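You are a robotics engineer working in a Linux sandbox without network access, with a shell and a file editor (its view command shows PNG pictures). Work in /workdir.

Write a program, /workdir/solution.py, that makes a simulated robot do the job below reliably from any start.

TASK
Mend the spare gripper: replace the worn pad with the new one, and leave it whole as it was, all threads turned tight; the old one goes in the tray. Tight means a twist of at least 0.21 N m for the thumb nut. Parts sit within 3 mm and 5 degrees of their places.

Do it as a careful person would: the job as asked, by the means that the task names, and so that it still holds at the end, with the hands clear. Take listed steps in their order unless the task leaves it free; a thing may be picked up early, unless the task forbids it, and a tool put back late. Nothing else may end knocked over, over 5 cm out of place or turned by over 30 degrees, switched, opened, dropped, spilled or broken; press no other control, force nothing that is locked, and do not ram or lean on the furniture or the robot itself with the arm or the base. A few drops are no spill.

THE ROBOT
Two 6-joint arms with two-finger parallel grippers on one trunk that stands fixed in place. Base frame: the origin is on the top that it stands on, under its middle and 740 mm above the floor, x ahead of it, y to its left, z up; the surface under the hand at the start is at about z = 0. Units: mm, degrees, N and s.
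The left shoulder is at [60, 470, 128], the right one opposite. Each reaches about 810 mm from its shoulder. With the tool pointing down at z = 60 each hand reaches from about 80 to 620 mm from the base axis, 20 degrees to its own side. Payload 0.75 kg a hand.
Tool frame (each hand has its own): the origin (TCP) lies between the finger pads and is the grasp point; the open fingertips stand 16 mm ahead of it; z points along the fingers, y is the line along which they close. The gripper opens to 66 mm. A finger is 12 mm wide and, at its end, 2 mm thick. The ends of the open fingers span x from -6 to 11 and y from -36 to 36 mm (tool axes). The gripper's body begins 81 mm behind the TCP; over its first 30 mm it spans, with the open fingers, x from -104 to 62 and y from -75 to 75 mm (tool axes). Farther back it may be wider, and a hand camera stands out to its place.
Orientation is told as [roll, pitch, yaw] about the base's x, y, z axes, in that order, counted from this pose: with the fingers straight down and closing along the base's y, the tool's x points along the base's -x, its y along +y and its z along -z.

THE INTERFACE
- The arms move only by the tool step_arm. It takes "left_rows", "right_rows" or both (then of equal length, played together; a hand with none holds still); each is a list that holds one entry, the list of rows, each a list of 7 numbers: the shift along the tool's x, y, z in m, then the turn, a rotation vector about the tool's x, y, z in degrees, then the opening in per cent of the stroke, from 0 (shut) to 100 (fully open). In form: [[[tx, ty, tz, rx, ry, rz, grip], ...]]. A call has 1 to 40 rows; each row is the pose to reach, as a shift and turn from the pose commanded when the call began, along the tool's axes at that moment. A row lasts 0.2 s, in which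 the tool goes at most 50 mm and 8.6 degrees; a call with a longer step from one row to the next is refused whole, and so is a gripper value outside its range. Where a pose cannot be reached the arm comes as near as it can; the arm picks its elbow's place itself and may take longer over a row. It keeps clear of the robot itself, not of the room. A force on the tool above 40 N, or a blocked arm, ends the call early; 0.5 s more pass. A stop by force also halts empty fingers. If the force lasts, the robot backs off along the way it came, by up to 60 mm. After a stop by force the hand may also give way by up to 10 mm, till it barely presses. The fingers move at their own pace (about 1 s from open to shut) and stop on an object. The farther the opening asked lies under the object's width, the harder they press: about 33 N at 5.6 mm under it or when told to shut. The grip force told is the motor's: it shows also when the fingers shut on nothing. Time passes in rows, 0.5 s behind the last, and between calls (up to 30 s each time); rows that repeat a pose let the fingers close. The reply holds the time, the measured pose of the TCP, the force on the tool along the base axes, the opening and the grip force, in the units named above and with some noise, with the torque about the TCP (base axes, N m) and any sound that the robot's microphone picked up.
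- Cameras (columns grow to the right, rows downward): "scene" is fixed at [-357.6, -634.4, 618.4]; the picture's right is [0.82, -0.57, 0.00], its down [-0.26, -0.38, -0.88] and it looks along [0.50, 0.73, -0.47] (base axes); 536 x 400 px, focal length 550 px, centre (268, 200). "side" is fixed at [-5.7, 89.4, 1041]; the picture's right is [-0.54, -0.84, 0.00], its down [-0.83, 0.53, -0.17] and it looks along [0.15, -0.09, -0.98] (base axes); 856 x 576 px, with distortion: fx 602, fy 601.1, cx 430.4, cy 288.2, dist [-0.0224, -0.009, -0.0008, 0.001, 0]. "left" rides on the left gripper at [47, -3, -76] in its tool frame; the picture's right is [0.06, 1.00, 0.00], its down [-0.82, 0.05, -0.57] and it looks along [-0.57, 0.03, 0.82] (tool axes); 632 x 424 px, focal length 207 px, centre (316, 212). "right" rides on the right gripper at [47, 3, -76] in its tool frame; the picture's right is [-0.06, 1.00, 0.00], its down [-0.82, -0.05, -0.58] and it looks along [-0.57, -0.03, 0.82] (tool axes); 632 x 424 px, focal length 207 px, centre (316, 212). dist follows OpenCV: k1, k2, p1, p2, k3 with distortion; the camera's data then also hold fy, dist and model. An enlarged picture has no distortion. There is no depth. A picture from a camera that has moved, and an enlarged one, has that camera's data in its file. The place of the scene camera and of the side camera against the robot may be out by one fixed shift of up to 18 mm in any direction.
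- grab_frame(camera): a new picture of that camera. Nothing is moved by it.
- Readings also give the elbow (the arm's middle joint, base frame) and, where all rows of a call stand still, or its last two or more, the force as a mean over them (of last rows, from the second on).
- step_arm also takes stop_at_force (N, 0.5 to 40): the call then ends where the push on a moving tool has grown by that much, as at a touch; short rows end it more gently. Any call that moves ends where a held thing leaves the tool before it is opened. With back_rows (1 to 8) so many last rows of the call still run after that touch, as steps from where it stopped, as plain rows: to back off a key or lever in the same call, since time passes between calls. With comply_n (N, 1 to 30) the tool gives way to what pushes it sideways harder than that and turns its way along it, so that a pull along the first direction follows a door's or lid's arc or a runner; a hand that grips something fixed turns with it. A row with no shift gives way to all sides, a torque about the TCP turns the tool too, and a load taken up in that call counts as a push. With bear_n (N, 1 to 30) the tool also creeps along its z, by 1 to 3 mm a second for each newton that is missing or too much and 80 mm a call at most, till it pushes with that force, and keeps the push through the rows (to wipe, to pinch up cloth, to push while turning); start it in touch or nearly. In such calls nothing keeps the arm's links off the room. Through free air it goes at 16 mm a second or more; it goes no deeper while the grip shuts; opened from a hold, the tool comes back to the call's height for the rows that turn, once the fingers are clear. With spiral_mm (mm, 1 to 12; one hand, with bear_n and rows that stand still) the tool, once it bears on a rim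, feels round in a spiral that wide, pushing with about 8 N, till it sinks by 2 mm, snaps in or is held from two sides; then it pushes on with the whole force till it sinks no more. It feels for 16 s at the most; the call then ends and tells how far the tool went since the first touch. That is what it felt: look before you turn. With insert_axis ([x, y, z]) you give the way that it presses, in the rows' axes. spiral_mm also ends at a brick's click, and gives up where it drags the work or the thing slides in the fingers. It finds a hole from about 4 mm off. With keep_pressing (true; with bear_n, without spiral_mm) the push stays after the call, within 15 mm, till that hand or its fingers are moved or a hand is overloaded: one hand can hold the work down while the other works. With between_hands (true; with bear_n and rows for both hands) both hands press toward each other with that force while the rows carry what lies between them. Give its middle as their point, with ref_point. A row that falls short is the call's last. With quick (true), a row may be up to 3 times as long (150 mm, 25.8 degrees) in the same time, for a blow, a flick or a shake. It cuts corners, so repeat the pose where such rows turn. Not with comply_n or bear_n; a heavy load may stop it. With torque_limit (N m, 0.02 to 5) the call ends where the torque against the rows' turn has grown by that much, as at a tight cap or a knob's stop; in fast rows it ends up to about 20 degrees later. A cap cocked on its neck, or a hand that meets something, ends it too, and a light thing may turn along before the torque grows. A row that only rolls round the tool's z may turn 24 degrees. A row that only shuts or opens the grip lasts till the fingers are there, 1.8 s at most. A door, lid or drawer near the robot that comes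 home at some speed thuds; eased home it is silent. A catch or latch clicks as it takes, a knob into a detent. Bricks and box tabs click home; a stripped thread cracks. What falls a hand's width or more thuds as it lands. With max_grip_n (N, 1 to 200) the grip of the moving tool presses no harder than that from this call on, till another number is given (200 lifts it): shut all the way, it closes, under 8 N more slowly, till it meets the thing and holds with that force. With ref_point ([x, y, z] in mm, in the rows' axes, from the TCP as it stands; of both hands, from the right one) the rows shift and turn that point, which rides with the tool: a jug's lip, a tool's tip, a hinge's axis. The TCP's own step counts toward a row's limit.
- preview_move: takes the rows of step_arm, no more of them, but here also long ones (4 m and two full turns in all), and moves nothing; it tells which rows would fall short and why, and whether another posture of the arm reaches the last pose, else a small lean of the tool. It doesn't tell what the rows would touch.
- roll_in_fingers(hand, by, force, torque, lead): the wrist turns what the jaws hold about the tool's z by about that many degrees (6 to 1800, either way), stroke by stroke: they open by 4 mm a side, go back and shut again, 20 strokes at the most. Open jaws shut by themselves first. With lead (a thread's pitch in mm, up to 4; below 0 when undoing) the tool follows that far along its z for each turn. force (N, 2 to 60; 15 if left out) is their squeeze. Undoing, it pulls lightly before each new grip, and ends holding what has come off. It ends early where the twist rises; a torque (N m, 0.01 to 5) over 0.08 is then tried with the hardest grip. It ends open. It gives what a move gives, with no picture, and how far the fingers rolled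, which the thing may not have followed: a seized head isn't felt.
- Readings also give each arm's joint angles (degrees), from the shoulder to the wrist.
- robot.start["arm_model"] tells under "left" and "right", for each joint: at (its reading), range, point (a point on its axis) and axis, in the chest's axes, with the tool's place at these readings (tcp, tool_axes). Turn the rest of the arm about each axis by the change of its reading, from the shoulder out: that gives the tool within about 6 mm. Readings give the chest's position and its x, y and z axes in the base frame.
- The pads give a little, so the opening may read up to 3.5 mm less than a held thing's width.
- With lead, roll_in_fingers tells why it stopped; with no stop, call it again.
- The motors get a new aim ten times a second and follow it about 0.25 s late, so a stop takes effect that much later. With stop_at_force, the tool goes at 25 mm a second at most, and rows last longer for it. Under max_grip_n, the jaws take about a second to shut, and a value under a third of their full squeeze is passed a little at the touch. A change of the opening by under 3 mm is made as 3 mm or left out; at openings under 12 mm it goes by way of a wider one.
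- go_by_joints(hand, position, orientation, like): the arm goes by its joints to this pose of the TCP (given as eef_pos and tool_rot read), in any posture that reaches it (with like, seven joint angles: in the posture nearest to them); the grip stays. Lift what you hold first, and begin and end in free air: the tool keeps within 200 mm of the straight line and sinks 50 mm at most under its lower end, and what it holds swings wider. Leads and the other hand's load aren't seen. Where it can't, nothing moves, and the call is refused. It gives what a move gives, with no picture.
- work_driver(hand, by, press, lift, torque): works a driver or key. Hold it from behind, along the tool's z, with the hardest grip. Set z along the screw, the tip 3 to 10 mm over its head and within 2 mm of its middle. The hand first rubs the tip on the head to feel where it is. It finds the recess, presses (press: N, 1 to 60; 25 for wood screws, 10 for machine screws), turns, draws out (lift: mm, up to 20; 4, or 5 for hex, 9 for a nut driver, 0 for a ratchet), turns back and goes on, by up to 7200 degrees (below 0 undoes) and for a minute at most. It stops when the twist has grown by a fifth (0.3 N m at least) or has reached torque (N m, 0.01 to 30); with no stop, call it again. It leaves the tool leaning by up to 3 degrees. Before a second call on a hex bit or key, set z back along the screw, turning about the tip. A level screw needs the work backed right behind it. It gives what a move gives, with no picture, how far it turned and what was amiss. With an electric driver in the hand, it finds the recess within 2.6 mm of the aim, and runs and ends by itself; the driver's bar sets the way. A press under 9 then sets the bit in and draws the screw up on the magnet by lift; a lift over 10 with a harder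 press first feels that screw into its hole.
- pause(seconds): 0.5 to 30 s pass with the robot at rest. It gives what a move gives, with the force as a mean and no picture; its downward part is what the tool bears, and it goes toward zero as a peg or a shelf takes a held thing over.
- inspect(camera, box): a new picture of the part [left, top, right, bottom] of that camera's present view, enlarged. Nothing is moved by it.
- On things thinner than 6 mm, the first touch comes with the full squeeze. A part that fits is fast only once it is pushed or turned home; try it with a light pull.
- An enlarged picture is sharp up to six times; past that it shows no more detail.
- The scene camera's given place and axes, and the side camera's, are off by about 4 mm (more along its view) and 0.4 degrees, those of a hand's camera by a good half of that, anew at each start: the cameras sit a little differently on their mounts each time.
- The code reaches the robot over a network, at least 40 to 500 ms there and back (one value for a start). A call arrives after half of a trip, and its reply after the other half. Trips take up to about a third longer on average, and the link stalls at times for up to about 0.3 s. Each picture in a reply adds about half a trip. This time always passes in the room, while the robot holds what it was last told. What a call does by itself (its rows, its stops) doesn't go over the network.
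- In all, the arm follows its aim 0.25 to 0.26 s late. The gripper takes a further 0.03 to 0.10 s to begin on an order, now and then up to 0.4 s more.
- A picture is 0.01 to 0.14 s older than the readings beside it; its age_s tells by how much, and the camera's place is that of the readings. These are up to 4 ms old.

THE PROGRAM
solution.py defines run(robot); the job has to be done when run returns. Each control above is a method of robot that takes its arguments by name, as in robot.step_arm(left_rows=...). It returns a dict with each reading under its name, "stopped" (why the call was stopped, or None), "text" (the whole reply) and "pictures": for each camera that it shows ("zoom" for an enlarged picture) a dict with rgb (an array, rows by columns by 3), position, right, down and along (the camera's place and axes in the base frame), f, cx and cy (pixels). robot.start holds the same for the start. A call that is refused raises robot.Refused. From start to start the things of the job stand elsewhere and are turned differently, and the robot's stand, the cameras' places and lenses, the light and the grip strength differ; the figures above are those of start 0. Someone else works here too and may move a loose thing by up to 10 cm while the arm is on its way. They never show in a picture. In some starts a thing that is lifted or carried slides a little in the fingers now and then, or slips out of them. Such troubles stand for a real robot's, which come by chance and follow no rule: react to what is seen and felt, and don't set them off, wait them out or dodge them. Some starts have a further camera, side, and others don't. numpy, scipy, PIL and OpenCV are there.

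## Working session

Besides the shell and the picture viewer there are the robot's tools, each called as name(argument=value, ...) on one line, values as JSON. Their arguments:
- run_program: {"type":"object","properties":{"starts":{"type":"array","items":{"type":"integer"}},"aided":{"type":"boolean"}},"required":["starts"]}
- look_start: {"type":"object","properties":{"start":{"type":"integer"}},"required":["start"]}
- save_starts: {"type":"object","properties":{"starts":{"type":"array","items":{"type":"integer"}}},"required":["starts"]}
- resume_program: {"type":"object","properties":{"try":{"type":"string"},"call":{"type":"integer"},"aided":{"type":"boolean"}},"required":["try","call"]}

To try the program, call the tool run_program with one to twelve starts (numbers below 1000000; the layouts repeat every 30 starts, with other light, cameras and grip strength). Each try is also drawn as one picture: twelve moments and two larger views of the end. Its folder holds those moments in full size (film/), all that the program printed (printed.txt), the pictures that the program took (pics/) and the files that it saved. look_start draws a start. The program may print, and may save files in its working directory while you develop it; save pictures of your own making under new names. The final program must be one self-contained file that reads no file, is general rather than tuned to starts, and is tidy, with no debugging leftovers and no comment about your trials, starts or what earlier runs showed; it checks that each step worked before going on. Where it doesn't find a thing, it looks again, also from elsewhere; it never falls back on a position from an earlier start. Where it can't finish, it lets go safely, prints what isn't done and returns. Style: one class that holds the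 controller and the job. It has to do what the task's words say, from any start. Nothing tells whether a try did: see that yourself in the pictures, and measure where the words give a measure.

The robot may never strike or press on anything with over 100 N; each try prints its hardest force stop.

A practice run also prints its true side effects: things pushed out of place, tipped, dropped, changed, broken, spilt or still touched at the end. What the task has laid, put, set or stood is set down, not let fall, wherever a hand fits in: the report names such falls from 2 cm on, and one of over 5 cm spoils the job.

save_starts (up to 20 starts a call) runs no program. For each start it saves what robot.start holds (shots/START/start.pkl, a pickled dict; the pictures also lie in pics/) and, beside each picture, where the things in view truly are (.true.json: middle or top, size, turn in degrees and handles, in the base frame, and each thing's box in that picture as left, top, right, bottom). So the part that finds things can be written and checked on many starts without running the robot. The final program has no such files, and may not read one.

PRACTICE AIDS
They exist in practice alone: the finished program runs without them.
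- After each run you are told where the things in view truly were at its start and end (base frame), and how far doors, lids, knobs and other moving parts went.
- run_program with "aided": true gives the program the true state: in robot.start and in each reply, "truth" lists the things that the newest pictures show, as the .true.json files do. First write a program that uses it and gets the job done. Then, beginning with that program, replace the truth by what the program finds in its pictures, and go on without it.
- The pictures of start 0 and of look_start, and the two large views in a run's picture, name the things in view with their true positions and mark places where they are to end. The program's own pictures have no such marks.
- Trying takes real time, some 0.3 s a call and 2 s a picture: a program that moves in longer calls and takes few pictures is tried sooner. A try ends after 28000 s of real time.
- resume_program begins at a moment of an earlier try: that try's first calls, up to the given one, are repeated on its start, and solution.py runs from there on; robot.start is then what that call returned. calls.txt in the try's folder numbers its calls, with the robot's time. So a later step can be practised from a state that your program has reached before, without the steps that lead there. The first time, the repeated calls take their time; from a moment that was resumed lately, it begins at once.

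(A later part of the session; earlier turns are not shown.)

View /workdir/runs/061_start296/film.png

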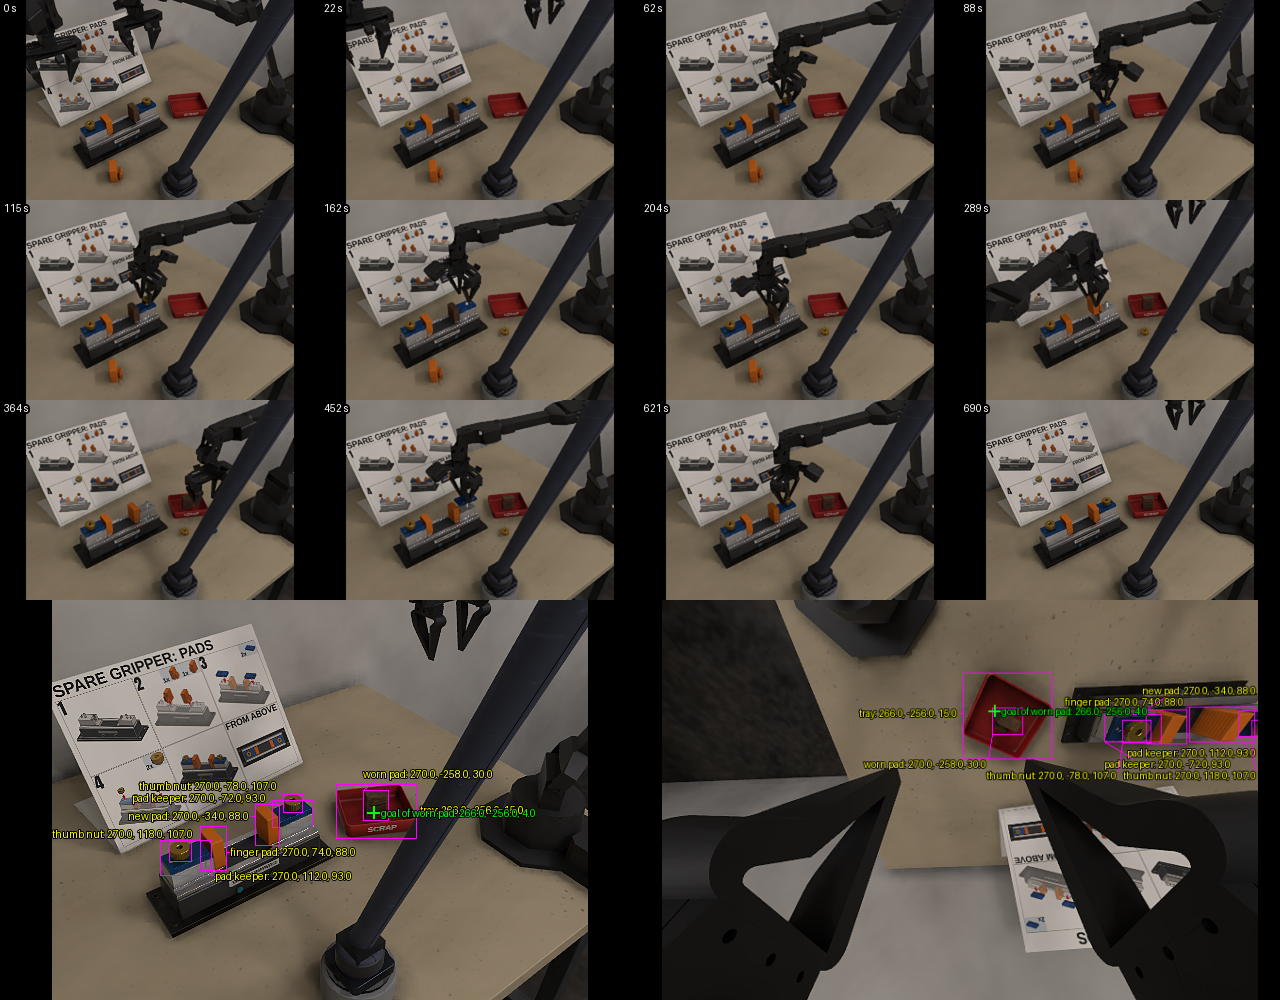

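run_program(starts=[297,298,299,300,301,302,303,304,305,306,307,308])

```text
start 297: the program ran to its end; ended at 850 s after 384 calls; force stops 0; side effects: none; picture: runs/062_start297/film.png
truly, at the start (base frame, mm): finger pad middle [270.0, 74.0, 88.0], turned 90.0 degrees; pad keeper middle [270.0, 112.0, 93.0], turned 90.0 degrees; new pad middle [273.0, 290.0, 26.0], turned 121.0 degrees; pad keeper middle [270.0, -72.0, 93.0], turned -90.0 degrees; thumb nut middle [270.0, 118.0, 107.0], turned -90.0 degrees; thumb nut middle [270.0, -78.0, 107.0], turned -90.0 degrees; worn pad middle [270.0, -34.0, 88.0], turned -90.0 degrees; scrap tray top [139.0, -204.0, 4.0], turned -52.0 degrees; leaflet middle [548.0, -53.0, 133.0], turned -72.0 degrees; tray middle [139.0, -204.0, 15.0], turned -52.0 degrees
truly, at the end (base frame, mm): finger pad middle [270.0, 74.0, 88.0], turned 90.0 degrees; pad keeper middle [270.0, 112.0, 93.0], turned 90.0 degrees; new pad middle [270.0, -35.0, 88.0], turned -90.0 degrees; pad keeper middle [270.0, -72.0, 93.0], turned -90.0 degrees; thumb nut middle [270.0, 118.0, 107.0], turned -90.0 degrees; thumb nut middle [270.0, -78.0, 107.0], turned -66.0 degrees; worn pad middle [144.0, -200.0, 30.0], turned 38.0 degrees; scrap tray top [139.0, -204.0, 4.0], turned -52.0 degrees; tray middle [139.0, -204.0, 15.0], turned -52.0 degrees
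Trying again: the nut has slipped out of the fingers.
Trying again: the keeper has slipped out of the fingers.
The new pad is in, the nut is tight (0.33 N m) and the worn pad is in the tray.

start 298: the program ran to its end; ended at 546 s after 343 calls; force stops 0; side effects: none; picture: runs/062_start298/film.png
truly, at the start (base frame, mm): finger pad middle [270.0, -26.0, 88.0], turned 90.0 degrees; pad keeper middle [270.0, 12.0, 93.0], turned 90.0 degrees; new pad middle [214.0, 157.0, 26.0], turned -88.0 degrees; pad keeper middle [270.0, -172.0, 93.0], turned -90.0 degrees; thumb nut middle [270.0, 18.0, 107.0], turned -90.0 degrees; thumb nut middle [270.0, -178.0, 107.0], turned -90.0 degrees; worn pad middle [270.0, -134.0, 88.0], turned -90.0 degrees; scrap tray top [240.0, -358.0, 4.0], turned -86.0 degrees; leaflet middle [453.0, -207.0, 133.0], turned -89.0 degrees; tray middle [240.0, -358.0, 15.0], turned -86.0 degrees
truly, at the end (base frame, mm): finger pad middle [270.0, -26.0, 88.0], turned 90.0 degrees; pad keeper middle [270.0, 12.0, 93.0], turned 90.0 degrees; new pad middle [270.0, -135.0, 88.0], turned -90.0 degrees; pad keeper middle [270.0, -172.0, 93.0], turned -90.0 degrees; thumb nut middle [270.0, 18.0, 107.0], turned -90.0 degrees; thumb nut middle [270.0, -178.0, 107.0], turned -49.0 degrees; worn pad middle [243.0, -355.0, 30.0], turned 4.0 degrees; scrap tray top [240.0, -358.0, 4.0], turned -86.0 degrees; tray middle [240.0, -358.0, 15.0], turned -86.0 degrees; leaflet middle [453.0, -207.0, 133.0], turned -89.0 degrees
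The new pad is in, the nut is tight (0.30 N m) and the worn pad is in the tray.

start 299: the program ran to its end; ended at 608 s after 339 calls; force stops 0; side effects: none; picture: runs/062_start299/film.png
truly, at the start (base frame, mm): finger pad middle [270.0, 124.0, 88.0], turned 90.0 degrees; pad keeper middle [270.0, 162.0, 93.0], turned 90.0 degrees; new pad middle [55.0, 100.0, 26.0], turned -78.0 degrees; pad keeper middle [270.0, -22.0, 93.0], turned -90.0 degrees; thumb nut middle [270.0, 168.0, 107.0], turned -90.0 degrees; thumb nut middle [270.0, -28.0, 107.0], turned -90.0 degrees; worn pad middle [270.0, 16.0, 88.0], turned -90.0 degrees; scrap tray top [213.0, -215.0, 4.0], turned -91.0 degrees; leaflet middle [551.0, 10.0, 133.0], turned -93.0 degrees; tray middle [213.0, -215.0, 15.0], turned -91.0 degrees
truly, at the end (base frame, mm): finger pad middle [270.0, 124.0, 88.0], turned 90.0 degrees; pad keeper middle [270.0, 162.0, 93.0], turned 90.0 degrees; new pad middle [270.0, 15.0, 88.0], turned -90.0 degrees; pad keeper middle [270.0, -22.0, 93.0], turned -90.0 degrees; thumb nut middle [270.0, 168.0, 107.0], turned -90.0 degrees; thumb nut middle [270.0, -28.0, 107.0], turned -156.0 degrees; worn pad middle [218.0, -214.0, 30.0], turned -1.0 degrees; scrap tray top [213.0, -215.0, 4.0], turned -91.0 degrees; tray middle [213.0, -215.0, 15.0], turned -91.0 degrees
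The new pad is in, the nut is tight (0.35 N m) and the worn pad is in the tray.

start 300: the program ran to its end; ended at 593 s after 314 calls; force stops 0; side effects: none; picture: runs/062_start300/film.png
truly, at the start (base frame, mm): finger pad middle [220.0, 124.0, 88.0], turned 90.0 degrees; pad keeper middle [220.0, 162.0, 93.0], turned 90.0 degrees; new pad middle [69.0, 75.0, 26.0], turned -61.0 degrees; pad keeper middle [220.0, -22.0, 93.0], turned -90.0 degrees; thumb nut middle [220.0, 168.0, 107.0], turned -90.0 degrees; thumb nut middle [220.0, -28.0, 107.0], turned -90.0 degrees; worn pad middle [220.0, 16.0, 88.0], turned -90.0 degrees; scrap tray top [264.0, -232.0, 4.0], turned -67.0 degrees; leaflet middle [465.0, 77.0, 133.0], turned -91.0 degrees; tray middle [264.0, -232.0, 15.0], turned -67.0 degrees
truly, at the end (base frame, mm): finger pad middle [220.0, 124.0, 88.0], turned 90.0 degrees; pad keeper middle [220.0, 162.0, 93.0], turned 90.0 degrees; new pad middle [220.0, 15.0, 88.0], turned -90.0 degrees; pad keeper middle [220.0, -22.0, 93.0], turned -90.0 degrees; thumb nut middle [220.0, 168.0, 107.0], turned -90.0 degrees; thumb nut middle [220.0, -28.0, 107.0], turned -83.0 degrees; worn pad middle [267.0, -227.0, 30.0], turned 23.0 degrees; scrap tray top [264.0, -232.0, 4.0], turned -67.0 degrees; tray middle [264.0, -232.0, 15.0], turned -67.0 degrees; leaflet middle [465.0, 77.0, 133.0], turned -91.0 degrees
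The new pad is in, the nut is tight (0.33 N m) and the worn pad is in the tray.

start 301: the program ran to its end; ended at 623 s after 351 calls; force stops 0; side effects: none; picture: runs/062_start301/film.png
truly, at the start (base frame, mm): finger pad middle [270.0, 24.0, 88.0], turned 90.0 degrees; pad keeper middle [270.0, 62.0, 93.0], turned 90.0 degrees; new pad middle [155.0, 40.0, 26.0], turned -143.0 degrees; pad keeper middle [270.0, -122.0, 93.0], turned -90.0 degrees; thumb nut middle [270.0, 68.0, 107.0], turned -90.0 degrees; thumb nut middle [270.0, -128.0, 107.0], turned -90.0 degrees; worn pad middle [270.0, -84.0, 88.0], turned -90.0 degrees; scrap tray top [287.0, -290.0, 4.0], turned -88.0 degrees; tray middle [287.0, -290.0, 15.0], turned -88.0 degrees; leaflet middle [551.0, -60.0, 133.0], turned -95.0 degrees
truly, at the end (base frame, mm): finger pad middle [270.0, 24.0, 88.0], turned 90.0 degrees; pad keeper middle [270.0, 62.0, 93.0], turned 90.0 degrees; new pad middle [270.0, -84.0, 88.0], turned -90.0 degrees; pad keeper middle [270.0, -122.0, 93.0], turned -90.0 degrees; thumb nut middle [270.0, 68.0, 107.0], turned -90.0 degrees; thumb nut middle [270.0, -128.0, 107.0], turned -85.0 degrees; worn pad middle [291.0, -290.0, 30.0], turned 1.0 degrees; scrap tray top [288.0, -290.0, 4.0], turned -88.0 degrees; tray middle [288.0, -290.0, 15.0], turned -88.0 degrees
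Trying again: the nut has slipped out of the fingers.
Trying again: the nut has slipped out of the fingers.
The new pad is in, the nut is tight (0.32 N m) and the worn pad is in the tray.

start 302: the program ran to its end; ended at 628 s after 394 calls; force stops 0; side effects: grip pad worn was dropped, not set down; picture: runs/062_start302/film.png
truly, at the start (base frame, mm): finger pad middle [270.0, 124.0, 88.0], turned 90.0 degrees; pad keeper middle [270.0, 162.0, 93.0], turned 90.0 degrees; new pad middle [135.0, 52.0, 26.0], turned -46.0 degrees; pad keeper middle [270.0, -22.0, 93.0], turned -90.0 degrees; thumb nut middle [270.0, 168.0, 107.0], turned -90.0 degrees; thumb nut middle [270.0, -28.0, 107.0], turned -90.0 degrees; worn pad middle [270.0, 16.0, 88.0], turned -90.0 degrees; scrap tray top [151.0, -179.0, 4.0], turned -89.0 degrees; leaflet middle [469.0, -28.0, 133.0], turned -91.0 degrees; tray middle [151.0, -179.0, 15.0], turned -89.0 degrees
truly, at the end (base frame, mm): finger pad middle [270.0, 124.0, 88.0], turned 90.0 degrees; pad keeper middle [270.0, 162.0, 93.0], turned 90.0 degrees; new pad middle [270.0, 16.0, 88.0], turned -90.0 degrees; pad keeper middle [270.0, -22.0, 93.0], turned -90.0 degrees; thumb nut middle [270.0, 168.0, 107.0], turned -90.0 degrees; thumb nut middle [270.0, -28.0, 107.0], turned 59.0 degrees; worn pad middle [147.0, -150.0, 21.0], turned 46.0 degrees; scrap tray top [150.0, -178.0, 4.0], turned -89.0 degrees; tray middle [150.0, -178.0, 15.0], turned -89.0 degrees
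Trying again: the worn pad has slipped out of the fingers.
Trying again: the new pad has slid in the fingers.
The new pad is in, the nut is tight (0.34 N m) and the worn pad is in the tray.

start 303: the program ran to its end; ended at 643 s after 376 calls; force stops 0; side effects: none; picture: runs/062_start303/film.png
truly, at the start (base frame, mm): finger pad middle [270.0, 24.0, 88.0], turned 90.0 degrees; pad keeper middle [270.0, 62.0, 93.0], turned 90.0 degrees; new pad middle [176.0, 156.0, 26.0], turned 47.0 degrees; pad keeper middle [270.0, -122.0, 93.0], turned -90.0 degrees; thumb nut middle [270.0, 68.0, 107.0], turned -90.0 degrees; thumb nut middle [270.0, -128.0, 107.0], turned -90.0 degrees; worn pad middle [270.0, -84.0, 88.0], turned -90.0 degrees; scrap tray top [237.0, -306.0, 4.0], turned -81.0 degrees; leaflet middle [470.0, -114.0, 133.0], turned -93.0 degrees; tray middle [237.0, -306.0, 15.0], turned -81.0 degrees
truly, at the end (base frame, mm): finger pad middle [270.0, 24.0, 88.0], turned 90.0 degrees; pad keeper middle [270.0, 62.0, 93.0], turned 90.0 degrees; new pad middle [270.0, -84.0, 88.0], turned -90.0 degrees; pad keeper middle [270.0, -122.0, 93.0], turned -90.0 degrees; thumb nut middle [270.0, 68.0, 107.0], turned -90.0 degrees; thumb nut middle [270.0, -128.0, 107.0], turned -62.0 degrees; worn pad middle [244.0, -305.0, 30.0], turned 7.0 degrees; scrap tray top [237.0, -306.0, 4.0], turned -81.0 degrees; tray middle [237.0, -306.0, 15.0], turned -81.0 degrees; leaflet middle [470.0, -114.0, 133.0], turned -93.0 degrees
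Trying again: the keeper has slipped out of the fingers.
Trying again: the keeper has slipped out of the fingers.
The new pad is in, the nut is tight (0.34 N m) and the worn pad is in the tray.

start 304: the program ran to its end; ended at 780 s after 385 calls; force stops 0; side effects: none; picture: runs/062_start304/film.png
truly, at the start (base frame, mm): finger pad middle [270.0, 24.0, 88.0], turned 90.0 degrees; pad keeper middle [270.0, 62.0, 93.0], turned 90.0 degrees; new pad middle [192.0, 228.0, 26.0], turned 147.0 degrees; pad keeper middle [270.0, -122.0, 93.0], turned -90.0 degrees; thumb nut middle [270.0, 68.0, 107.0], turned -90.0 degrees; thumb nut middle [270.0, -128.0, 107.0], turned -90.0 degrees; worn pad middle [270.0, -84.0, 88.0], turned -90.0 degrees; scrap tray top [176.0, -271.0, 4.0], turned -88.0 degrees; leaflet middle [525.0, -97.0, 133.0], turned -87.0 degrees; tray middle [176.0, -271.0, 15.0], turned -88.0 degrees
truly, at the end (base frame, mm): finger pad middle [270.0, 24.0, 88.0], turned 90.0 degrees; pad keeper middle [270.0, 62.0, 93.0], turned 90.0 degrees; new pad middle [270.0, -85.0, 88.0], turned -90.0 degrees; pad keeper middle [270.0, -122.0, 93.0], turned -90.0 degrees; thumb nut middle [270.0, 68.0, 107.0], turned -90.0 degrees; thumb nut middle [270.0, -128.0, 107.0], turned -160.0 degrees; worn pad middle [180.0, -270.0, 30.0], turned 2.0 degrees; scrap tray top [176.0, -271.0, 4.0], turned -88.0 degrees; tray middle [176.0, -271.0, 15.0], turned -88.0 degrees; leaflet middle [525.0, -97.0, 133.0], turned -87.0 degrees
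Trying again: the nut has slipped out of the fingers.
Trying again: the nut has slipped out of the fingers.
Trying again: the keeper has slipped out of the fingers.
The new pad is in, the nut is tight (0.32 N m) and the worn pad is in the tray.

start 305: the program ran to its end; ended at 611 s after 326 calls; force stops 0; side effects: none; picture: runs/062_start305/film.png
truly, at the start (base frame, mm): finger pad middle [270.0, -26.0, 88.0], turned 90.0 degrees; pad keeper middle [270.0, 12.0, 93.0], turned 90.0 degrees; new pad middle [285.0, 124.0, 26.0], turned -126.0 degrees; pad keeper middle [270.0, -172.0, 93.0], turned -90.0 degrees; thumb nut middle [270.0, 18.0, 107.0], turned -90.0 degrees; thumb nut middle [270.0, -178.0, 107.0], turned -90.0 degrees; worn pad middle [270.0, -134.0, 88.0], turned -90.0 degrees; scrap tray top [225.0, -344.0, 4.0], turned -124.0 degrees; leaflet middle [474.0, -183.0, 133.0], turned -93.0 degrees; tray middle [225.0, -344.0, 15.0], turned -124.0 degrees; work gloves middle [602.0, 359.0, 13.0], turned -102.0 degrees; steel parts dish middle [600.0, 720.0, 21.0], turned -90.0 degrees
truly, at the end (base frame, mm): finger pad middle [270.0, -26.0, 88.0], turned 90.0 degrees; pad keeper middle [270.0, 12.0, 93.0], turned 90.0 degrees; new pad middle [270.0, -134.0, 88.0], turned -90.0 degrees; pad keeper middle [270.0, -172.0, 93.0], turned -90.0 degrees; thumb nut middle [270.0, 18.0, 107.0], turned -90.0 degrees; thumb nut middle [270.0, -178.0, 107.0], turned -51.0 degrees; worn pad middle [228.0, -346.0, 30.0], turned -34.0 degrees; scrap tray top [225.0, -344.0, 4.0], turned -124.0 degrees; tray middle [225.0, -344.0, 15.0], turned -124.0 degrees; leaflet middle [474.0, -183.0, 133.0], turned -93.0 degrees
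The new pad is in, the nut is tight (0.34 N m) and the worn pad is in the tray.

start 306: the program ran to its end; ended at 522 s after 330 calls; force stops 0; side effects: none; picture: runs/062_start306/film.png
truly, at the start (base frame, mm): finger pad middle [170.0, 74.0, 88.0], turned 90.0 degrees; pad keeper middle [170.0, 112.0, 93.0], turned 90.0 degrees; new pad middle [165.0, 240.0, 26.0], turned -92.0 degrees; pad keeper middle [170.0, -72.0, 93.0], turned -90.0 degrees; thumb nut middle [170.0, 118.0, 107.0], turned -90.0 degrees; thumb nut middle [170.0, -78.0, 107.0], turned -90.0 degrees; worn pad middle [170.0, -34.0, 88.0], turned -90.0 degrees; scrap tray top [74.0, -249.0, 4.0], turned -60.0 degrees; leaflet middle [400.0, 33.0, 133.0], turned -100.0 degrees; work gloves middle [502.0, 459.0, 13.0], turned -102.0 degrees; tray middle [74.0, -249.0, 15.0], turned -60.0 degrees
truly, at the end (base frame, mm): finger pad middle [170.0, 74.0, 88.0], turned 90.0 degrees; pad keeper middle [170.0, 112.0, 93.0], turned 90.0 degrees; new pad middle [170.0, -35.0, 88.0], turned -90.0 degrees; pad keeper middle [170.0, -72.0, 93.0], turned -90.0 degrees; thumb nut middle [170.0, 118.0, 107.0], turned -90.0 degrees; thumb nut middle [170.0, -78.0, 107.0], turned -38.0 degrees; worn pad middle [81.0, -246.0, 30.0], turned 30.0 degrees; scrap tray top [74.0, -249.0, 4.0], turned -60.0 degrees; tray middle [74.0, -249.0, 15.0], turned -60.0 degrees; leaflet middle [400.0, 33.0, 133.0], turned -100.0 degrees
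The new pad is in, the nut is tight (0.30 N m) and the worn pad is in the tray.

start 307: the program ran to its end; ended at 559 s after 337 calls; force stops 0; side effects: none; picture: runs/062_start307/film.png
truly, at the start (base frame, mm): finger pad middle [220.0, 24.0, 88.0], turned 90.0 degrees; pad keeper middle [220.0, 62.0, 93.0], turned 90.0 degrees; new pad middle [143.0, 205.0, 26.0], turned -153.0 degrees; pad keeper middle [220.0, -122.0, 93.0], turned -90.0 degrees; thumb nut middle [220.0, 68.0, 107.0], turned -90.0 degrees; thumb nut middle [220.0, -128.0, 107.0], turned -90.0 degrees; worn pad middle [220.0, -84.0, 88.0], turned -90.0 degrees; scrap tray top [228.0, -307.0, 4.0], turned -93.0 degrees; leaflet middle [448.0, -55.0, 133.0], turned -88.0 degrees; tray middle [228.0, -307.0, 15.0], turned -93.0 degrees
truly, at the end (base frame, mm): finger pad middle [220.0, 24.0, 88.0], turned 90.0 degrees; pad keeper middle [220.0, 62.0, 93.0], turned 90.0 degrees; new pad middle [220.0, -85.0, 88.0], turned -90.0 degrees; pad keeper middle [220.0, -122.0, 93.0], turned -90.0 degrees; thumb nut middle [220.0, 68.0, 107.0], turned -90.0 degrees; thumb nut middle [220.0, -128.0, 107.0], turned -145.0 degrees; worn pad middle [233.0, -306.0, 30.0], turned -2.0 degrees; scrap tray top [228.0, -307.0, 4.0], turned -93.0 degrees; tray middle [228.0, -307.0, 15.0], turned -93.0 degrees; leaflet middle [448.0, -55.0, 133.0], turned -88.0 degrees
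The new pad is in, the nut is tight (0.36 N m) and the worn pad is in the tray.

start 308: the program ran to its end; ended at 721 s after 335 calls; force stops 0; side effects: none; picture: runs/062_start308/film.png
truly, at the start (base frame, mm): finger pad middle [170.0, 74.0, 88.0], turned 90.0 degrees; pad keeper middle [170.0, 112.0, 93.0], turned 90.0 degrees; new pad middle [16.0, 321.0, 26.0], turned 97.0 degrees; pad keeper middle [170.0, -72.0, 93.0], turned -90.0 degrees; thumb nut middle [170.0, 118.0, 107.0], turned -90.0 degrees; thumb nut middle [170.0, -78.0, 107.0], turned -90.0 degrees; worn pad middle [170.0, -34.0, 88.0], turned -90.0 degrees; scrap tray top [56.0, -265.0, 4.0], turned -102.0 degrees; leaflet middle [451.0, -55.0, 133.0], turned -93.0 degrees; work gloves middle [502.0, 459.0, 13.0], turned -102.0 degrees; tray middle [56.0, -265.0, 15.0], turned -102.0 degrees
truly, at the end (base frame, mm): finger pad middle [170.0, 74.0, 88.0], turned 90.0 degrees; pad keeper middle [170.0, 112.0, 93.0], turned 90.0 degrees; new pad middle [170.0, -34.0, 88.0], turned -90.0 degrees; pad keeper middle [170.0, -72.0, 93.0], turned -90.0 degrees; thumb nut middle [170.0, 118.0, 107.0], turned -90.0 degrees; thumb nut middle [170.0, -78.0, 107.0], turned -91.0 degrees; worn pad middle [65.0, -266.0, 30.0], turned -13.0 degrees; scrap tray top [56.0, -265.0, 4.0], turned -102.0 degrees; tray middle [56.0, -265.0, 15.0], turned -102.0 degrees; leaflet middle [451.0, -55.0, 133.0], turned -93.0 degrees; work gloves middle [502.0, 459.0, 13.0], turned -102.0 degrees
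The new pad is in, the nut is tight (0.30 N m) and the worn pad is in the tray.
```

View /workdir/runs/062_start302/film.png

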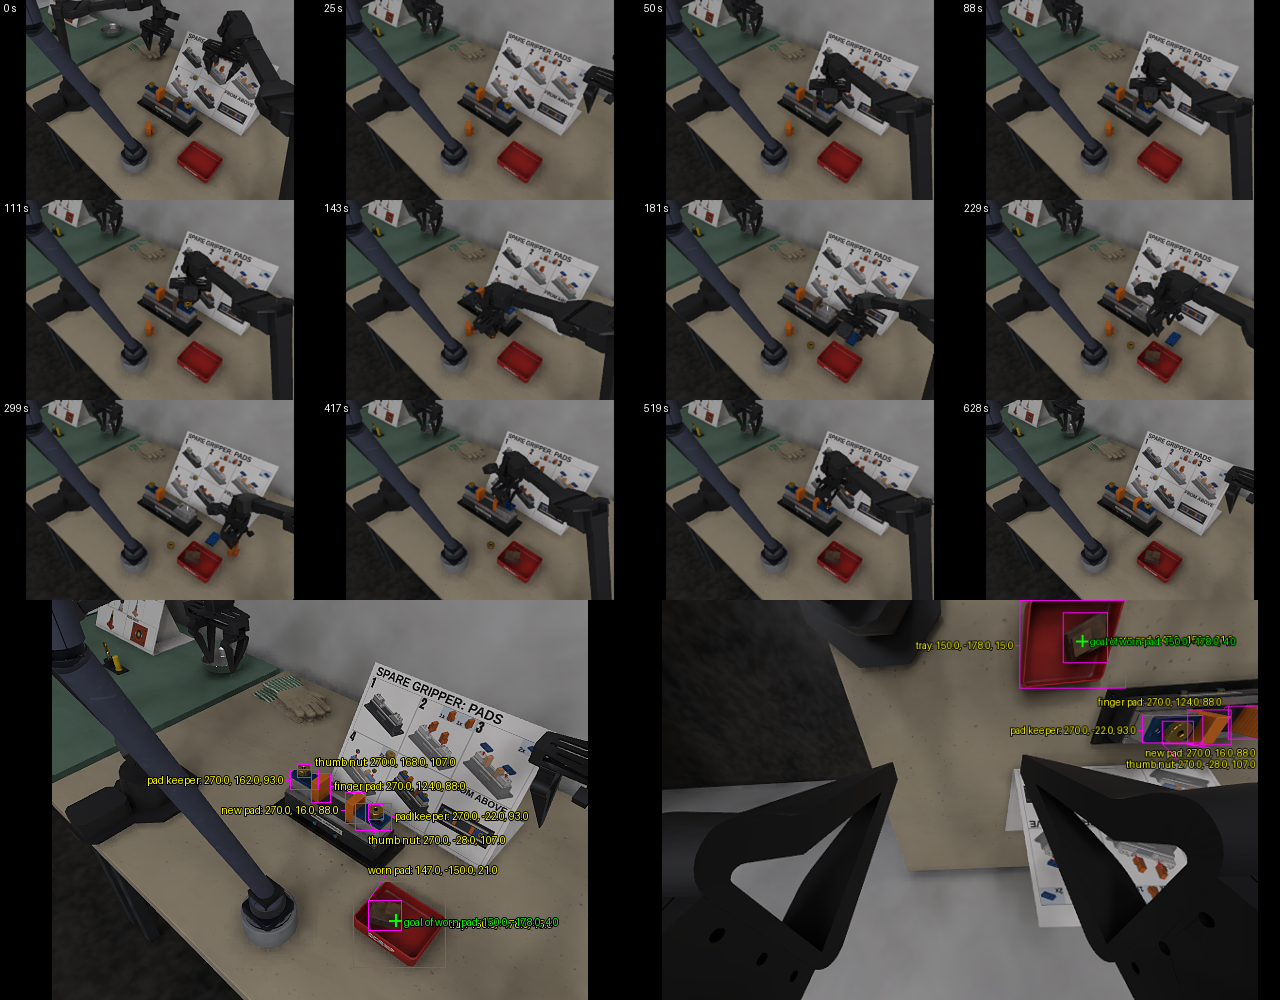

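```bash
cd /workdir && ls runs/062_start302 runs/062_start302/pics | head -90 && cat dev/rc.py && head -c 600 runs/062_start302/calls.txt; grep -l "not set down" -r runs/*/printed.txt runs/*/*.txt 2>/dev/null | head
```

```text
runs/062_start302:
calls.txt
film
film.png
pics
printed.txt
solution.py

runs/062_start302/pics:
000_left.json
000_left.png
000_right.json
000_right.png
000_scene.json
000_scene.png
000_side.json
000_side.png
002_left.json
002_left.png
005_right.json
005_right.png
007_zoom.json
007_zoom.png
008_right.json
008_right.png
010_right.json
010_right.png
013_right.json
013_right.png
015_zoom.json
015_zoom.png
016_left.json
016_left.png
020_left.json
020_left.png
022_left.json
022_left.png
026_right.json
026_right.png
027_zoom.json
027_zoom.png
030_right.json
030_right.png
031_zoom.json
031_zoom.png
104_right.json
104_right.png
105_zoom.json
105_zoom.png
116_right.json
116_right.png
117_zoom.json
117_zoom.png
126_zoom.json
126_zoom.png
128_right.json
128_right.png
129_zoom.json
129_zoom.png
140_right.json
140_right.png
141_zoom.json
141_zoom.png
151_zoom.json
151_zoom.png
153_right.json
153_right.png
154_zoom.json
154_zoom.png
160_right.json
160_right.png
162_right.json
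162_right.png
164_zoom.json
164_zoom.png
166_right.json
166_right.png
167_zoom.json
167_zoom.png
170_right.json
170_right.png
171_zoom.json
171_zoom.png
175_right.json
175_right.png
176_zoom.json
176_zoom.png
190_zoom.json
190_zoom.png
193_right.json
import sys, pickle, numpy as np
np.set_printoptions(precision=1, suppress=True, linewidth=170)
rec = pickle.load(open(sys.argv[1] + '/rec.pkl', 'rb'))
for a in sys.argv[2:]:
    lo, hi = (a.split('-') * 2)[:2]
    for k in range(int(lo), int(hi) + 1):
        c, arg, r = rec[k - 1]
        h = 'left' if 'left_rows' in arg else 'right'
        rows = arg.get(h + '_rows')
        t = r['text'].split('chest axes')[-1].split('\n', 1)[1:]
        print(k, c, h, {x: y for x, y in arg.items() if 'rows' not in x}, None if rows is None else (len(rows[0]), np.array(rows[0][-1]) * [1000, 1000, 1000, 1, 1, 1, 1]), r.get(h + '_eef_pos'), r.get(h + '_tool_rot'), r.get(h + '_wrist_force'), r.get(h + '_opening'), r['stopped'], t[0].strip()[:200] if t else '')
1 2.4 s step_arm
2 2.5 s grab_frame
3 5.6 s step_arm
4 5.9 s grab_frame
5 6.9 s step_arm
6 7.0 s inspect
7 7.3 s grab_frame
8 9.6 s step_arm
9 9.8 s grab_frame
10 12.5 s step_arm
11 12.6 s grab_frame
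12 13.7 s step_arm
13 13.7 s inspect
14 14.0 s grab_frame
15 16.9 s step_arm
16 19.1 s step_arm
17 19.2 s grab_frame
18 21.8 s step_arm
19 21.9 s grab_frame
20 25.0 s step_arm
21 28.6 s step_arm
22 28.7 s grab_frame
23 29.4 s inspect
24 33.2 s step_arm
25 33.3 s grab_frame
26 34.0 s inspect
27 36.0 s step_arm
28 37.0 s step_arm
29 39.0 s step_arm
30 40.0 s step_arm
31 42.1 s step_arm
32 43.6 s ste
```

```bash
cd /workdir && cat dev/wrap.py && echo ------- && cat dev/chaos.py && echo ------- && cat dev/full2.py && echo ------ && cat dev/ed.py && cat dev/tr.sh && cat dev/ev.sh
```

```text
# ================================================================ development wrapper
import builtins, pickle, time
np.set_printoptions(precision=2, suppress=True, linewidth=170)
T0 = time.time()
_LOG = open('log.txt', 'w')
def log(*a): builtins.print(*a, file=_LOG, flush=True)
def print(*a): log(*a); str(a[0]).startswith('Trying') or builtins.print(*a)
class TooLong(Exception): pass
MAXCALLS = 900
class Dev(Mender):
    def __init__(self, robot):
        self.rec = []; self.npic = 0; self.ncall = 0
        super().__init__(robot)
    def call(self, control, **arguments):
        r = super().call(control, **arguments)
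        self.ncall += 1
        if self.ncall > MAXCALLS: log('FAILED too long'); raise TooLong
        self.rec.append((control, arguments, {k: v for k, v in r.items() if k != 'pictures'}))
        return r
    def show(self, hand, tag=''):
        r = self.now
        T = self.tool(hand)
        log(tag, 'c', self.ncall, 't', r['time'], 'tool', T[:3, 3], 'yaw %.1f' % yaw_of(T), 'lag', self.aim[hand] - self.angles(hand), 'F', r[hand + '_wrist_force'], r[hand + '_moment'], 'g', r[hand + '_opening'], r[hand + '_finger_force'], r['stopped'])
    def truth(self, name, pick=min):
        return pick([t for t in self.now['truth'] if t['name'] == name], key=lambda t: t['centre'][1])
    def checkpoint(self, name):
        d = {k: v for k, v in self.__dict__.items() if k not in ('robot', 'rec')}
        pickle.dump(d, open('cp_%s_%d.pkl' % (name, self.ncall), 'wb')); log('=== checkpoint', name, self.ncall, 't', self.now['time'], 'real %.0f' % (time.time() - T0))
    @classmethod
    def restore(cls, robot, path):
        m = cls.__new__(cls); m.__dict__.update(pickle.load(open(path, 'rb'))); m.robot = robot; m.rec = []; m.now.update(robot.start); m.__dict__.setdefault('visits', 0); return m
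    def settle(self, hand, goal, point=TIP, **kw):
        n = self.ncall; super().settle(hand, goal, point, **kw)
        log('  settle', self.ncall - n, gap(goal @ pose(point), self.tool(hand) @ pose(point)))
    def lower(self, hand, goal, force, *a, **kw):
        n = self.ncall; r = super().lower(hand, goal, force, *a, **kw)
        log('  lower', self.ncall - n, gap(goal, self.tool(hand)), 'F', self.now[hand + '_wrist_force'], self.now['stopped']); return r
    def sink(self, hand, floor, force, *a):
        n = self.ncall; T = self.tool(hand); super().sink(hand, floor, force, *a)
        log('  sink', self.ncall - n, gap(self.tool(hand) @ pose(TIP), T @ pose(TIP)), 'over floor %.1f' % (self.tool(hand)[2, 3] - floor), 'F', self.now[hand + '_wrist_force'])
    def sight(self, hand, name):
        ok = super().sight(hand, name); T = self.loose.get(name); log('  sight', hand, name, None if T is None else (T[:3, 3], 'yaw %.1f tilt %.1f' % (yaw_of(T), tilt_of(T))))
        if T is not None: self.tr(name, T)
        return ok
    def refine(self, views, name, guess, lean):
        s, T = super().refine(views, name, guess, lean); QUIET or log('  fit refine %.2f' % s); self.scores.append(round(s, 2)); return s, T
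    scores = []
    def locate(self, hand, name, place):
        self.scores = []; t = time.process_time(); ok = super().locate(hand, name, place); T = self.loose.get(name)
        log('  locate', name, place, None if T is None else (middle_of(name, T), 'yaw %.1f tilt %.1f' % (yaw_of(T), tilt_of(T))), len(self.scores) // 2, [float(s) for s in sorted(self.scores[1::2])[::-1][:4]], 'cpu %.0f' % (time.process_time() - t), 'fit', NF[0])
        self.tr(name, T if ok else pose(place)); return ok
    def make_out(self, name, views, masks, close):
        d = {k: v for k, v in self.__dict__.items() if k not in ('robot', 'rec', 'lens')}; d['now'] = {k: v for k, v in self.now.items() if k != 'pictures'}
        global QUIET; QUIET = True
        try: s, T = super().make_out(name, views, masks, close)
        finally: QUIET = False
        pickle.dump((d, name, views, masks, close, s, T), open('mo_%d.pkl' % self.ncall, 'wb'))
        fit(close, PARTS[name]['shape'], T, TABLE + self.obstacles(name), [1e-3] * 6, (0, 0, 0), 2); log('  make_out %.2f' % s)
        return s, T
    def note(self, name, views):
        r = super().note(name, views)
        if r: T = self.loose[name]; log('  note', name, T[:3, 3], 'yaw %.1f tilt %.1f' % (yaw_of(T), tilt_of(T)))
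        return r
    def next_move(self, name):
        t = time.process_time(); gr, h, g, p = r = super().next_move(name); log('  next_grip', name, h, gr.upper(), '%.0fs' % (time.process_time() - t), 'yaw %.0f tilt %.0f' % (yaw_of(g), 180 - tilt_of(g)), None if p is None else (p[:3, 3], 'tilt %.0f' % tilt_of(p))); return r
    def at_seat(self, view, rig, name):
        e = super().at_seat(view, rig, name); log('  at_seat', name, e); return e
    def turn_nut(self, hand, by, step, **kw):
        r = super().turn_nut(hand, by, step, **kw); log('  turn', by, 'rise %.2f' % self.rise, 'F', self.now[hand + '_wrist_force'], 'M', self.now[hand + '_moment'][2], 'g', self.now[hand + '_opening'], self.now[hand + '_finger_force']); return r
    def comes_free(self, hand):
        r = super().comes_free(hand); log('  free?', r, [x[2].get(hand + '_wrist_force') for x in self.rec[-2:]]); return r
    def step(self):
        self.nstep = getattr(self, 'nstep', 0) + 1
        self.checkpoint('s%02d' % self.nstep); log('STEP', self.on_rig, 'held', {h: n for h, (n, _) in self.held.items()}, 'loose', {n: T[:3, 3].round().tolist() for n, T in self.loose.items()}, 'binned', self.binned())
        try: return super().step()
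        except Trouble as e: log('TROUBLE', self.ncall, e); self.checkpoint('t%02d' % self.nstep); raise
    def sight_held(self, hand):
        ok = super().sight_held(hand); n, T = self.held[hand]
        log('  held', ok, n, apply(inv(T), TIP), 'tool z in part', T[2, :3], 'open', self.now[hand + '_opening']); self.tr(n, self.tool(hand) @ T); return ok
    def tr(self, n, T):
        if not self.now.get('truth'): return
        c = apply(T, {'nut': (0, 0, 9), 'keeper': (0, 6, 5), 'tray': (0, 0, 15)}.get(n, (0, -6.5, 26)))
        L = [t for t in self.now['truth'] if t['name'] == {'nut': 'thumb nut', 'keeper': 'pad keeper'}.get(n, n) and 'centre' in t]
        if L:
            t = min(L, key=lambda t: np.linalg.norm(t['centre'] - c))
            log('     truth', n, t['centre'], t['yaw'], t['tilt'], 'mine-true', c - t['centre'], 'yaw %.1f tilt %.1f' % ((yaw_of(T) - 90 - t['yaw'] + 180) % 360 - 180, tilt_of(T)))
    def gauge_joints(self, view, rig):
        super().gauge_joints(view, rig); log('  zero', view['hand'], self.zero[view['hand']], 'rig', self.rig[:2, 3], '%.2f' % yaw_of(self.rig))
    chaos = 0
    def carry(self, hand, name, T):
        super().carry(hand, name, T); self.left_to_go = None
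        if self.chaos and self.rng.random() < (0.7 if name == 'new pad' else 0.2 if 'worn pad' in self.on_rig else 0.45):
            self.left_to_go = self.rng.uniform(25, 110) if self.rng.random() < 0.85 else self.rng.uniform(110, 250)
    def send(self, hand, rows, aim, **kw):
        if self.chaos and hand in self.held and self.left_to_go is not None and 'bear_n' not in kw:
            P = np.vstack([np.zeros(3), np.array(rows)[:, :3] * 1000]); d = np.cumsum(np.linalg.norm(np.diff(P, axis=0), axis=1))
            if d[-1] > self.left_to_go:
                k = int(np.argmax(d > self.left_to_go)); self.chaos -= 1; self.left_to_go = None; name = self.held.pop(hand)[0]
                R = [list(map(float, r)) for r in rows] + [list(map(float, rows[-1]))] * 3; g = 100 * (self.now[hand + '_opening'] + 8) / 66
                self.call('step_arm', **{hand + '_rows': [[r + [0 if i < k else g] for i, r in enumerate(R[:k + 3][:40])]]})
                self.call('step_arm', **{hand + '_rows': [[[0, 0, 0, 0, 0, 0, 0]] * 2]})
                last = R[:k + 3][:40][-1]; T = self.forward(hand, self.aim[hand])[0] @ pose(np.multiply(last[:3], 1000), last[3:])
                self.aim[hand] = self.solve(hand, T, self.angles(hand)); self.active = hand
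                log('DROP', name, self.tool(hand)[:3, 3]); raise Trouble(f'the {name} has slipped (let fall)')
            self.left_to_go -= d[-1]
        r = super().send(hand, rows, aim, **kw)
        if r: log('  STOP', self.ncall, r, self.now[hand + '_wrist_force'])
        tail = self.now['text'].split('chest axes')[-1].split('\n', 1)[1:]
        if tail and tail[0].strip() and tail[0].strip() != r: log('  TEXT', self.ncall, tail[0].strip()[:300])
        return r
    def save(self):
        pickle.dump(self.rec, open('rec.pkl', 'wb'))


_rw = right_way
def right_way(views, name, T):
    r = _rw(views, name, T)
    if 'twin' in PARTS[name] and not QUIET:
        twin = T @ twist(np.r_[0, 0, 0, PARTS[name]["twin"]], np.array(PARTS[name]["middle"]))
        log('  holes', name, '%.2f %.2f' % tuple(sum(holes_shown(v, name, a) for v in views) for a in (T, twin)), 'tilt %.0f' % tilt_of(T), 'FLIP' if r is not T else '')
    return r
_fit = fit
NF = [0]; QUIET = False
def fit(views, solids, guess, others, spread, centre, reach, slack=0.0):
    T, share = _fit(views, solids, guess, others, spread, centre, reach, slack)
    if QUIET: return T, share
    NF[0] += 1
    ims = []
    for v in views:
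        im = np.ascontiguousarray(np.clip((np.abs(v["rgb"][:, :, ::-1]) / 255.) ** 0.75 * 280, 0, 255).astype(np.uint8))
        for TT, col in ((guess, (0, 0, 255)), (T, (0, 255, 0))):
            P, n, st = outline(v, moved(solids, TT), others)
            for u in project(v, P) if len(P) else []: cv2.circle(im, (int((u[0] - .5) * 8), int((u[1] - .5) * 8)), 4, col, -1, cv2.LINE_AA, 3)
        cv2.putText(im, '%d %.2f' % (NF[0], share), (4, 16), 0, .5, (0, 255, 255))
        ims.append(cv2.resize(im, (632, 424)) if im.shape[:2] != (424, 632) else im)
    cv2.imwrite('fit%03d.jpg' % NF[0], np.hstack(ims), [1, 88])
    c = pose(centre)
    log('  fit', NF[0], 'share %.2f' % share, 'moved', gap(T @ c, guess @ c), 'at', T[:3, 3], 'yaw %.1f tilt %.1f' % (yaw_of(T), tilt_of(T)))
    return T, share
-------
def run(robot):
    m = Dev(robot); m.chaos = 4; m.rng = np.random.default_rng(int(abs(np.sum(m.now['left_eef_pos'])) * 10) + SEED); m.left_to_go = None
    try: m.run()
    except TooLong: print('Stopped: too long')
    finally: m.save()
SEED = 13
-------
class Dev2(Dev):
    def peek(self, hand, tag):
        name, in_hand = self.held[hand]
        self.call('grab_frame', camera=hand)
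        L = [t for t in self.now.get('truth') or [] if t['name'] == 'finger pad']
        nm = {'nut': 'thumb nut', 'keeper': 'pad keeper'}.get(name, name)
        P = [t for t in self.now.get('truth') or [] if t['name'] == nm and 'centre' in t]
        N = [t for t in self.now.get('truth') or [] if t['name'] == 'thumb nut' and t['centre'][2] > 100]
        self.__dict__.setdefault('anchor', None)
        if L: self.anchor = np.array(L[0]['centre']) - (0, 108.5, 0)
        if P:
            p = min(P, key=lambda t: t['centre'][1])
            log('  PEEK', tag, hand, name, 'true', np.array(p['centre']), 'off', None if self.anchor is None else np.array(p['centre']) - self.anchor, p['yaw'], p['tilt'], 'F', self.now[hand + '_wrist_force'])
    def line_up(self, hand):
        g = super().line_up(hand)
        if self.held[hand][0] == 'new pad': self.peek(hand, 'lined')
        return g
    def sink(self, hand, floor, force, *a):
        super().sink(hand, floor, force, *a)
        if force == 8 and self.held[hand][0] == 'new pad': self.peek(hand, 'sunk')
    def send(self, hand, rows, aim, **kw):
        r = super().send(hand, rows, aim, **kw)
        if 'spiral_mm' in kw: self.peek(hand, 'spiral')
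        return r
def run(robot):
    m = Dev2(robot)
    try: m.run()
    except TooLong: print('Stopped: too long')
    finally: m.save()
------
def _p(f): return '/workdir/' + (f if '.' in f else 'src/%s.py' % f)
def sub(f,a,b):
    f=_p(f); s=open(f).read(); assert s.count(a)==1,(f,a,s.count(a)); open(f,'w').write(s.replace(a,b))
def cut(f,a,b,new):
    """replace from the start of a up to (not including) b"""
    f=_p(f); s=open(f).read(); assert s.count(a)==1,(f,a,s.count(a)); i=s.index(a); j=s.index(b,i+1) if b else len(s); open(f,'w').write(s[:i]+new+s[j:])
#!/bin/bash
# usage: tr.sh NNN  -> troubles per start
for d in $(ls -d /workdir/runs/$1_start* | sort -V); do echo "== ${d##*start}: $(/workdir/dev/ev.sh $d 900 | grep -E "TROUBLE|STOP|DRAG|PUSH|^Stopped" | grep -v -E "torque grew|sank and bears" | sed -e 's/TROUBLE //; s/ has slipped out of the fingers/ SLIP/; s/ has slipped (let fall)/ DROP/; s/ next_grip \(.*\) DRAG.*/drag \1/; s/ next_grip \(.*\) PUSH.*/push \1/; s/stopped in row.*force on the tool.*got/force/; s/the //' | uniq | tr '\n' ';' | cut -c1-${2:-600}) $(grep -c 'at_seat.*False' $d/log.txt | sed 's/^0$//')"; done
#!/bin/bash
# usage: ev.sh run [n lines]
grep -E -A1 "locate" $1/log.txt | grep truth > /dev/null
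awk '/^STEP/{sub(/loose.*/,"");print;next} /TROUBLE|DROP|STOP|TEXT|^The new|^Stopped|FAILED|next_grip|  sight /{print;next} /  locate/{print;getline;if($0~/truth/)print}' $1/log.txt | sed -e 's/array//g; s/  */ /g; s/; the commanded pose is now the measured one//' | cut -c1-190 | head -${2:-60}
```

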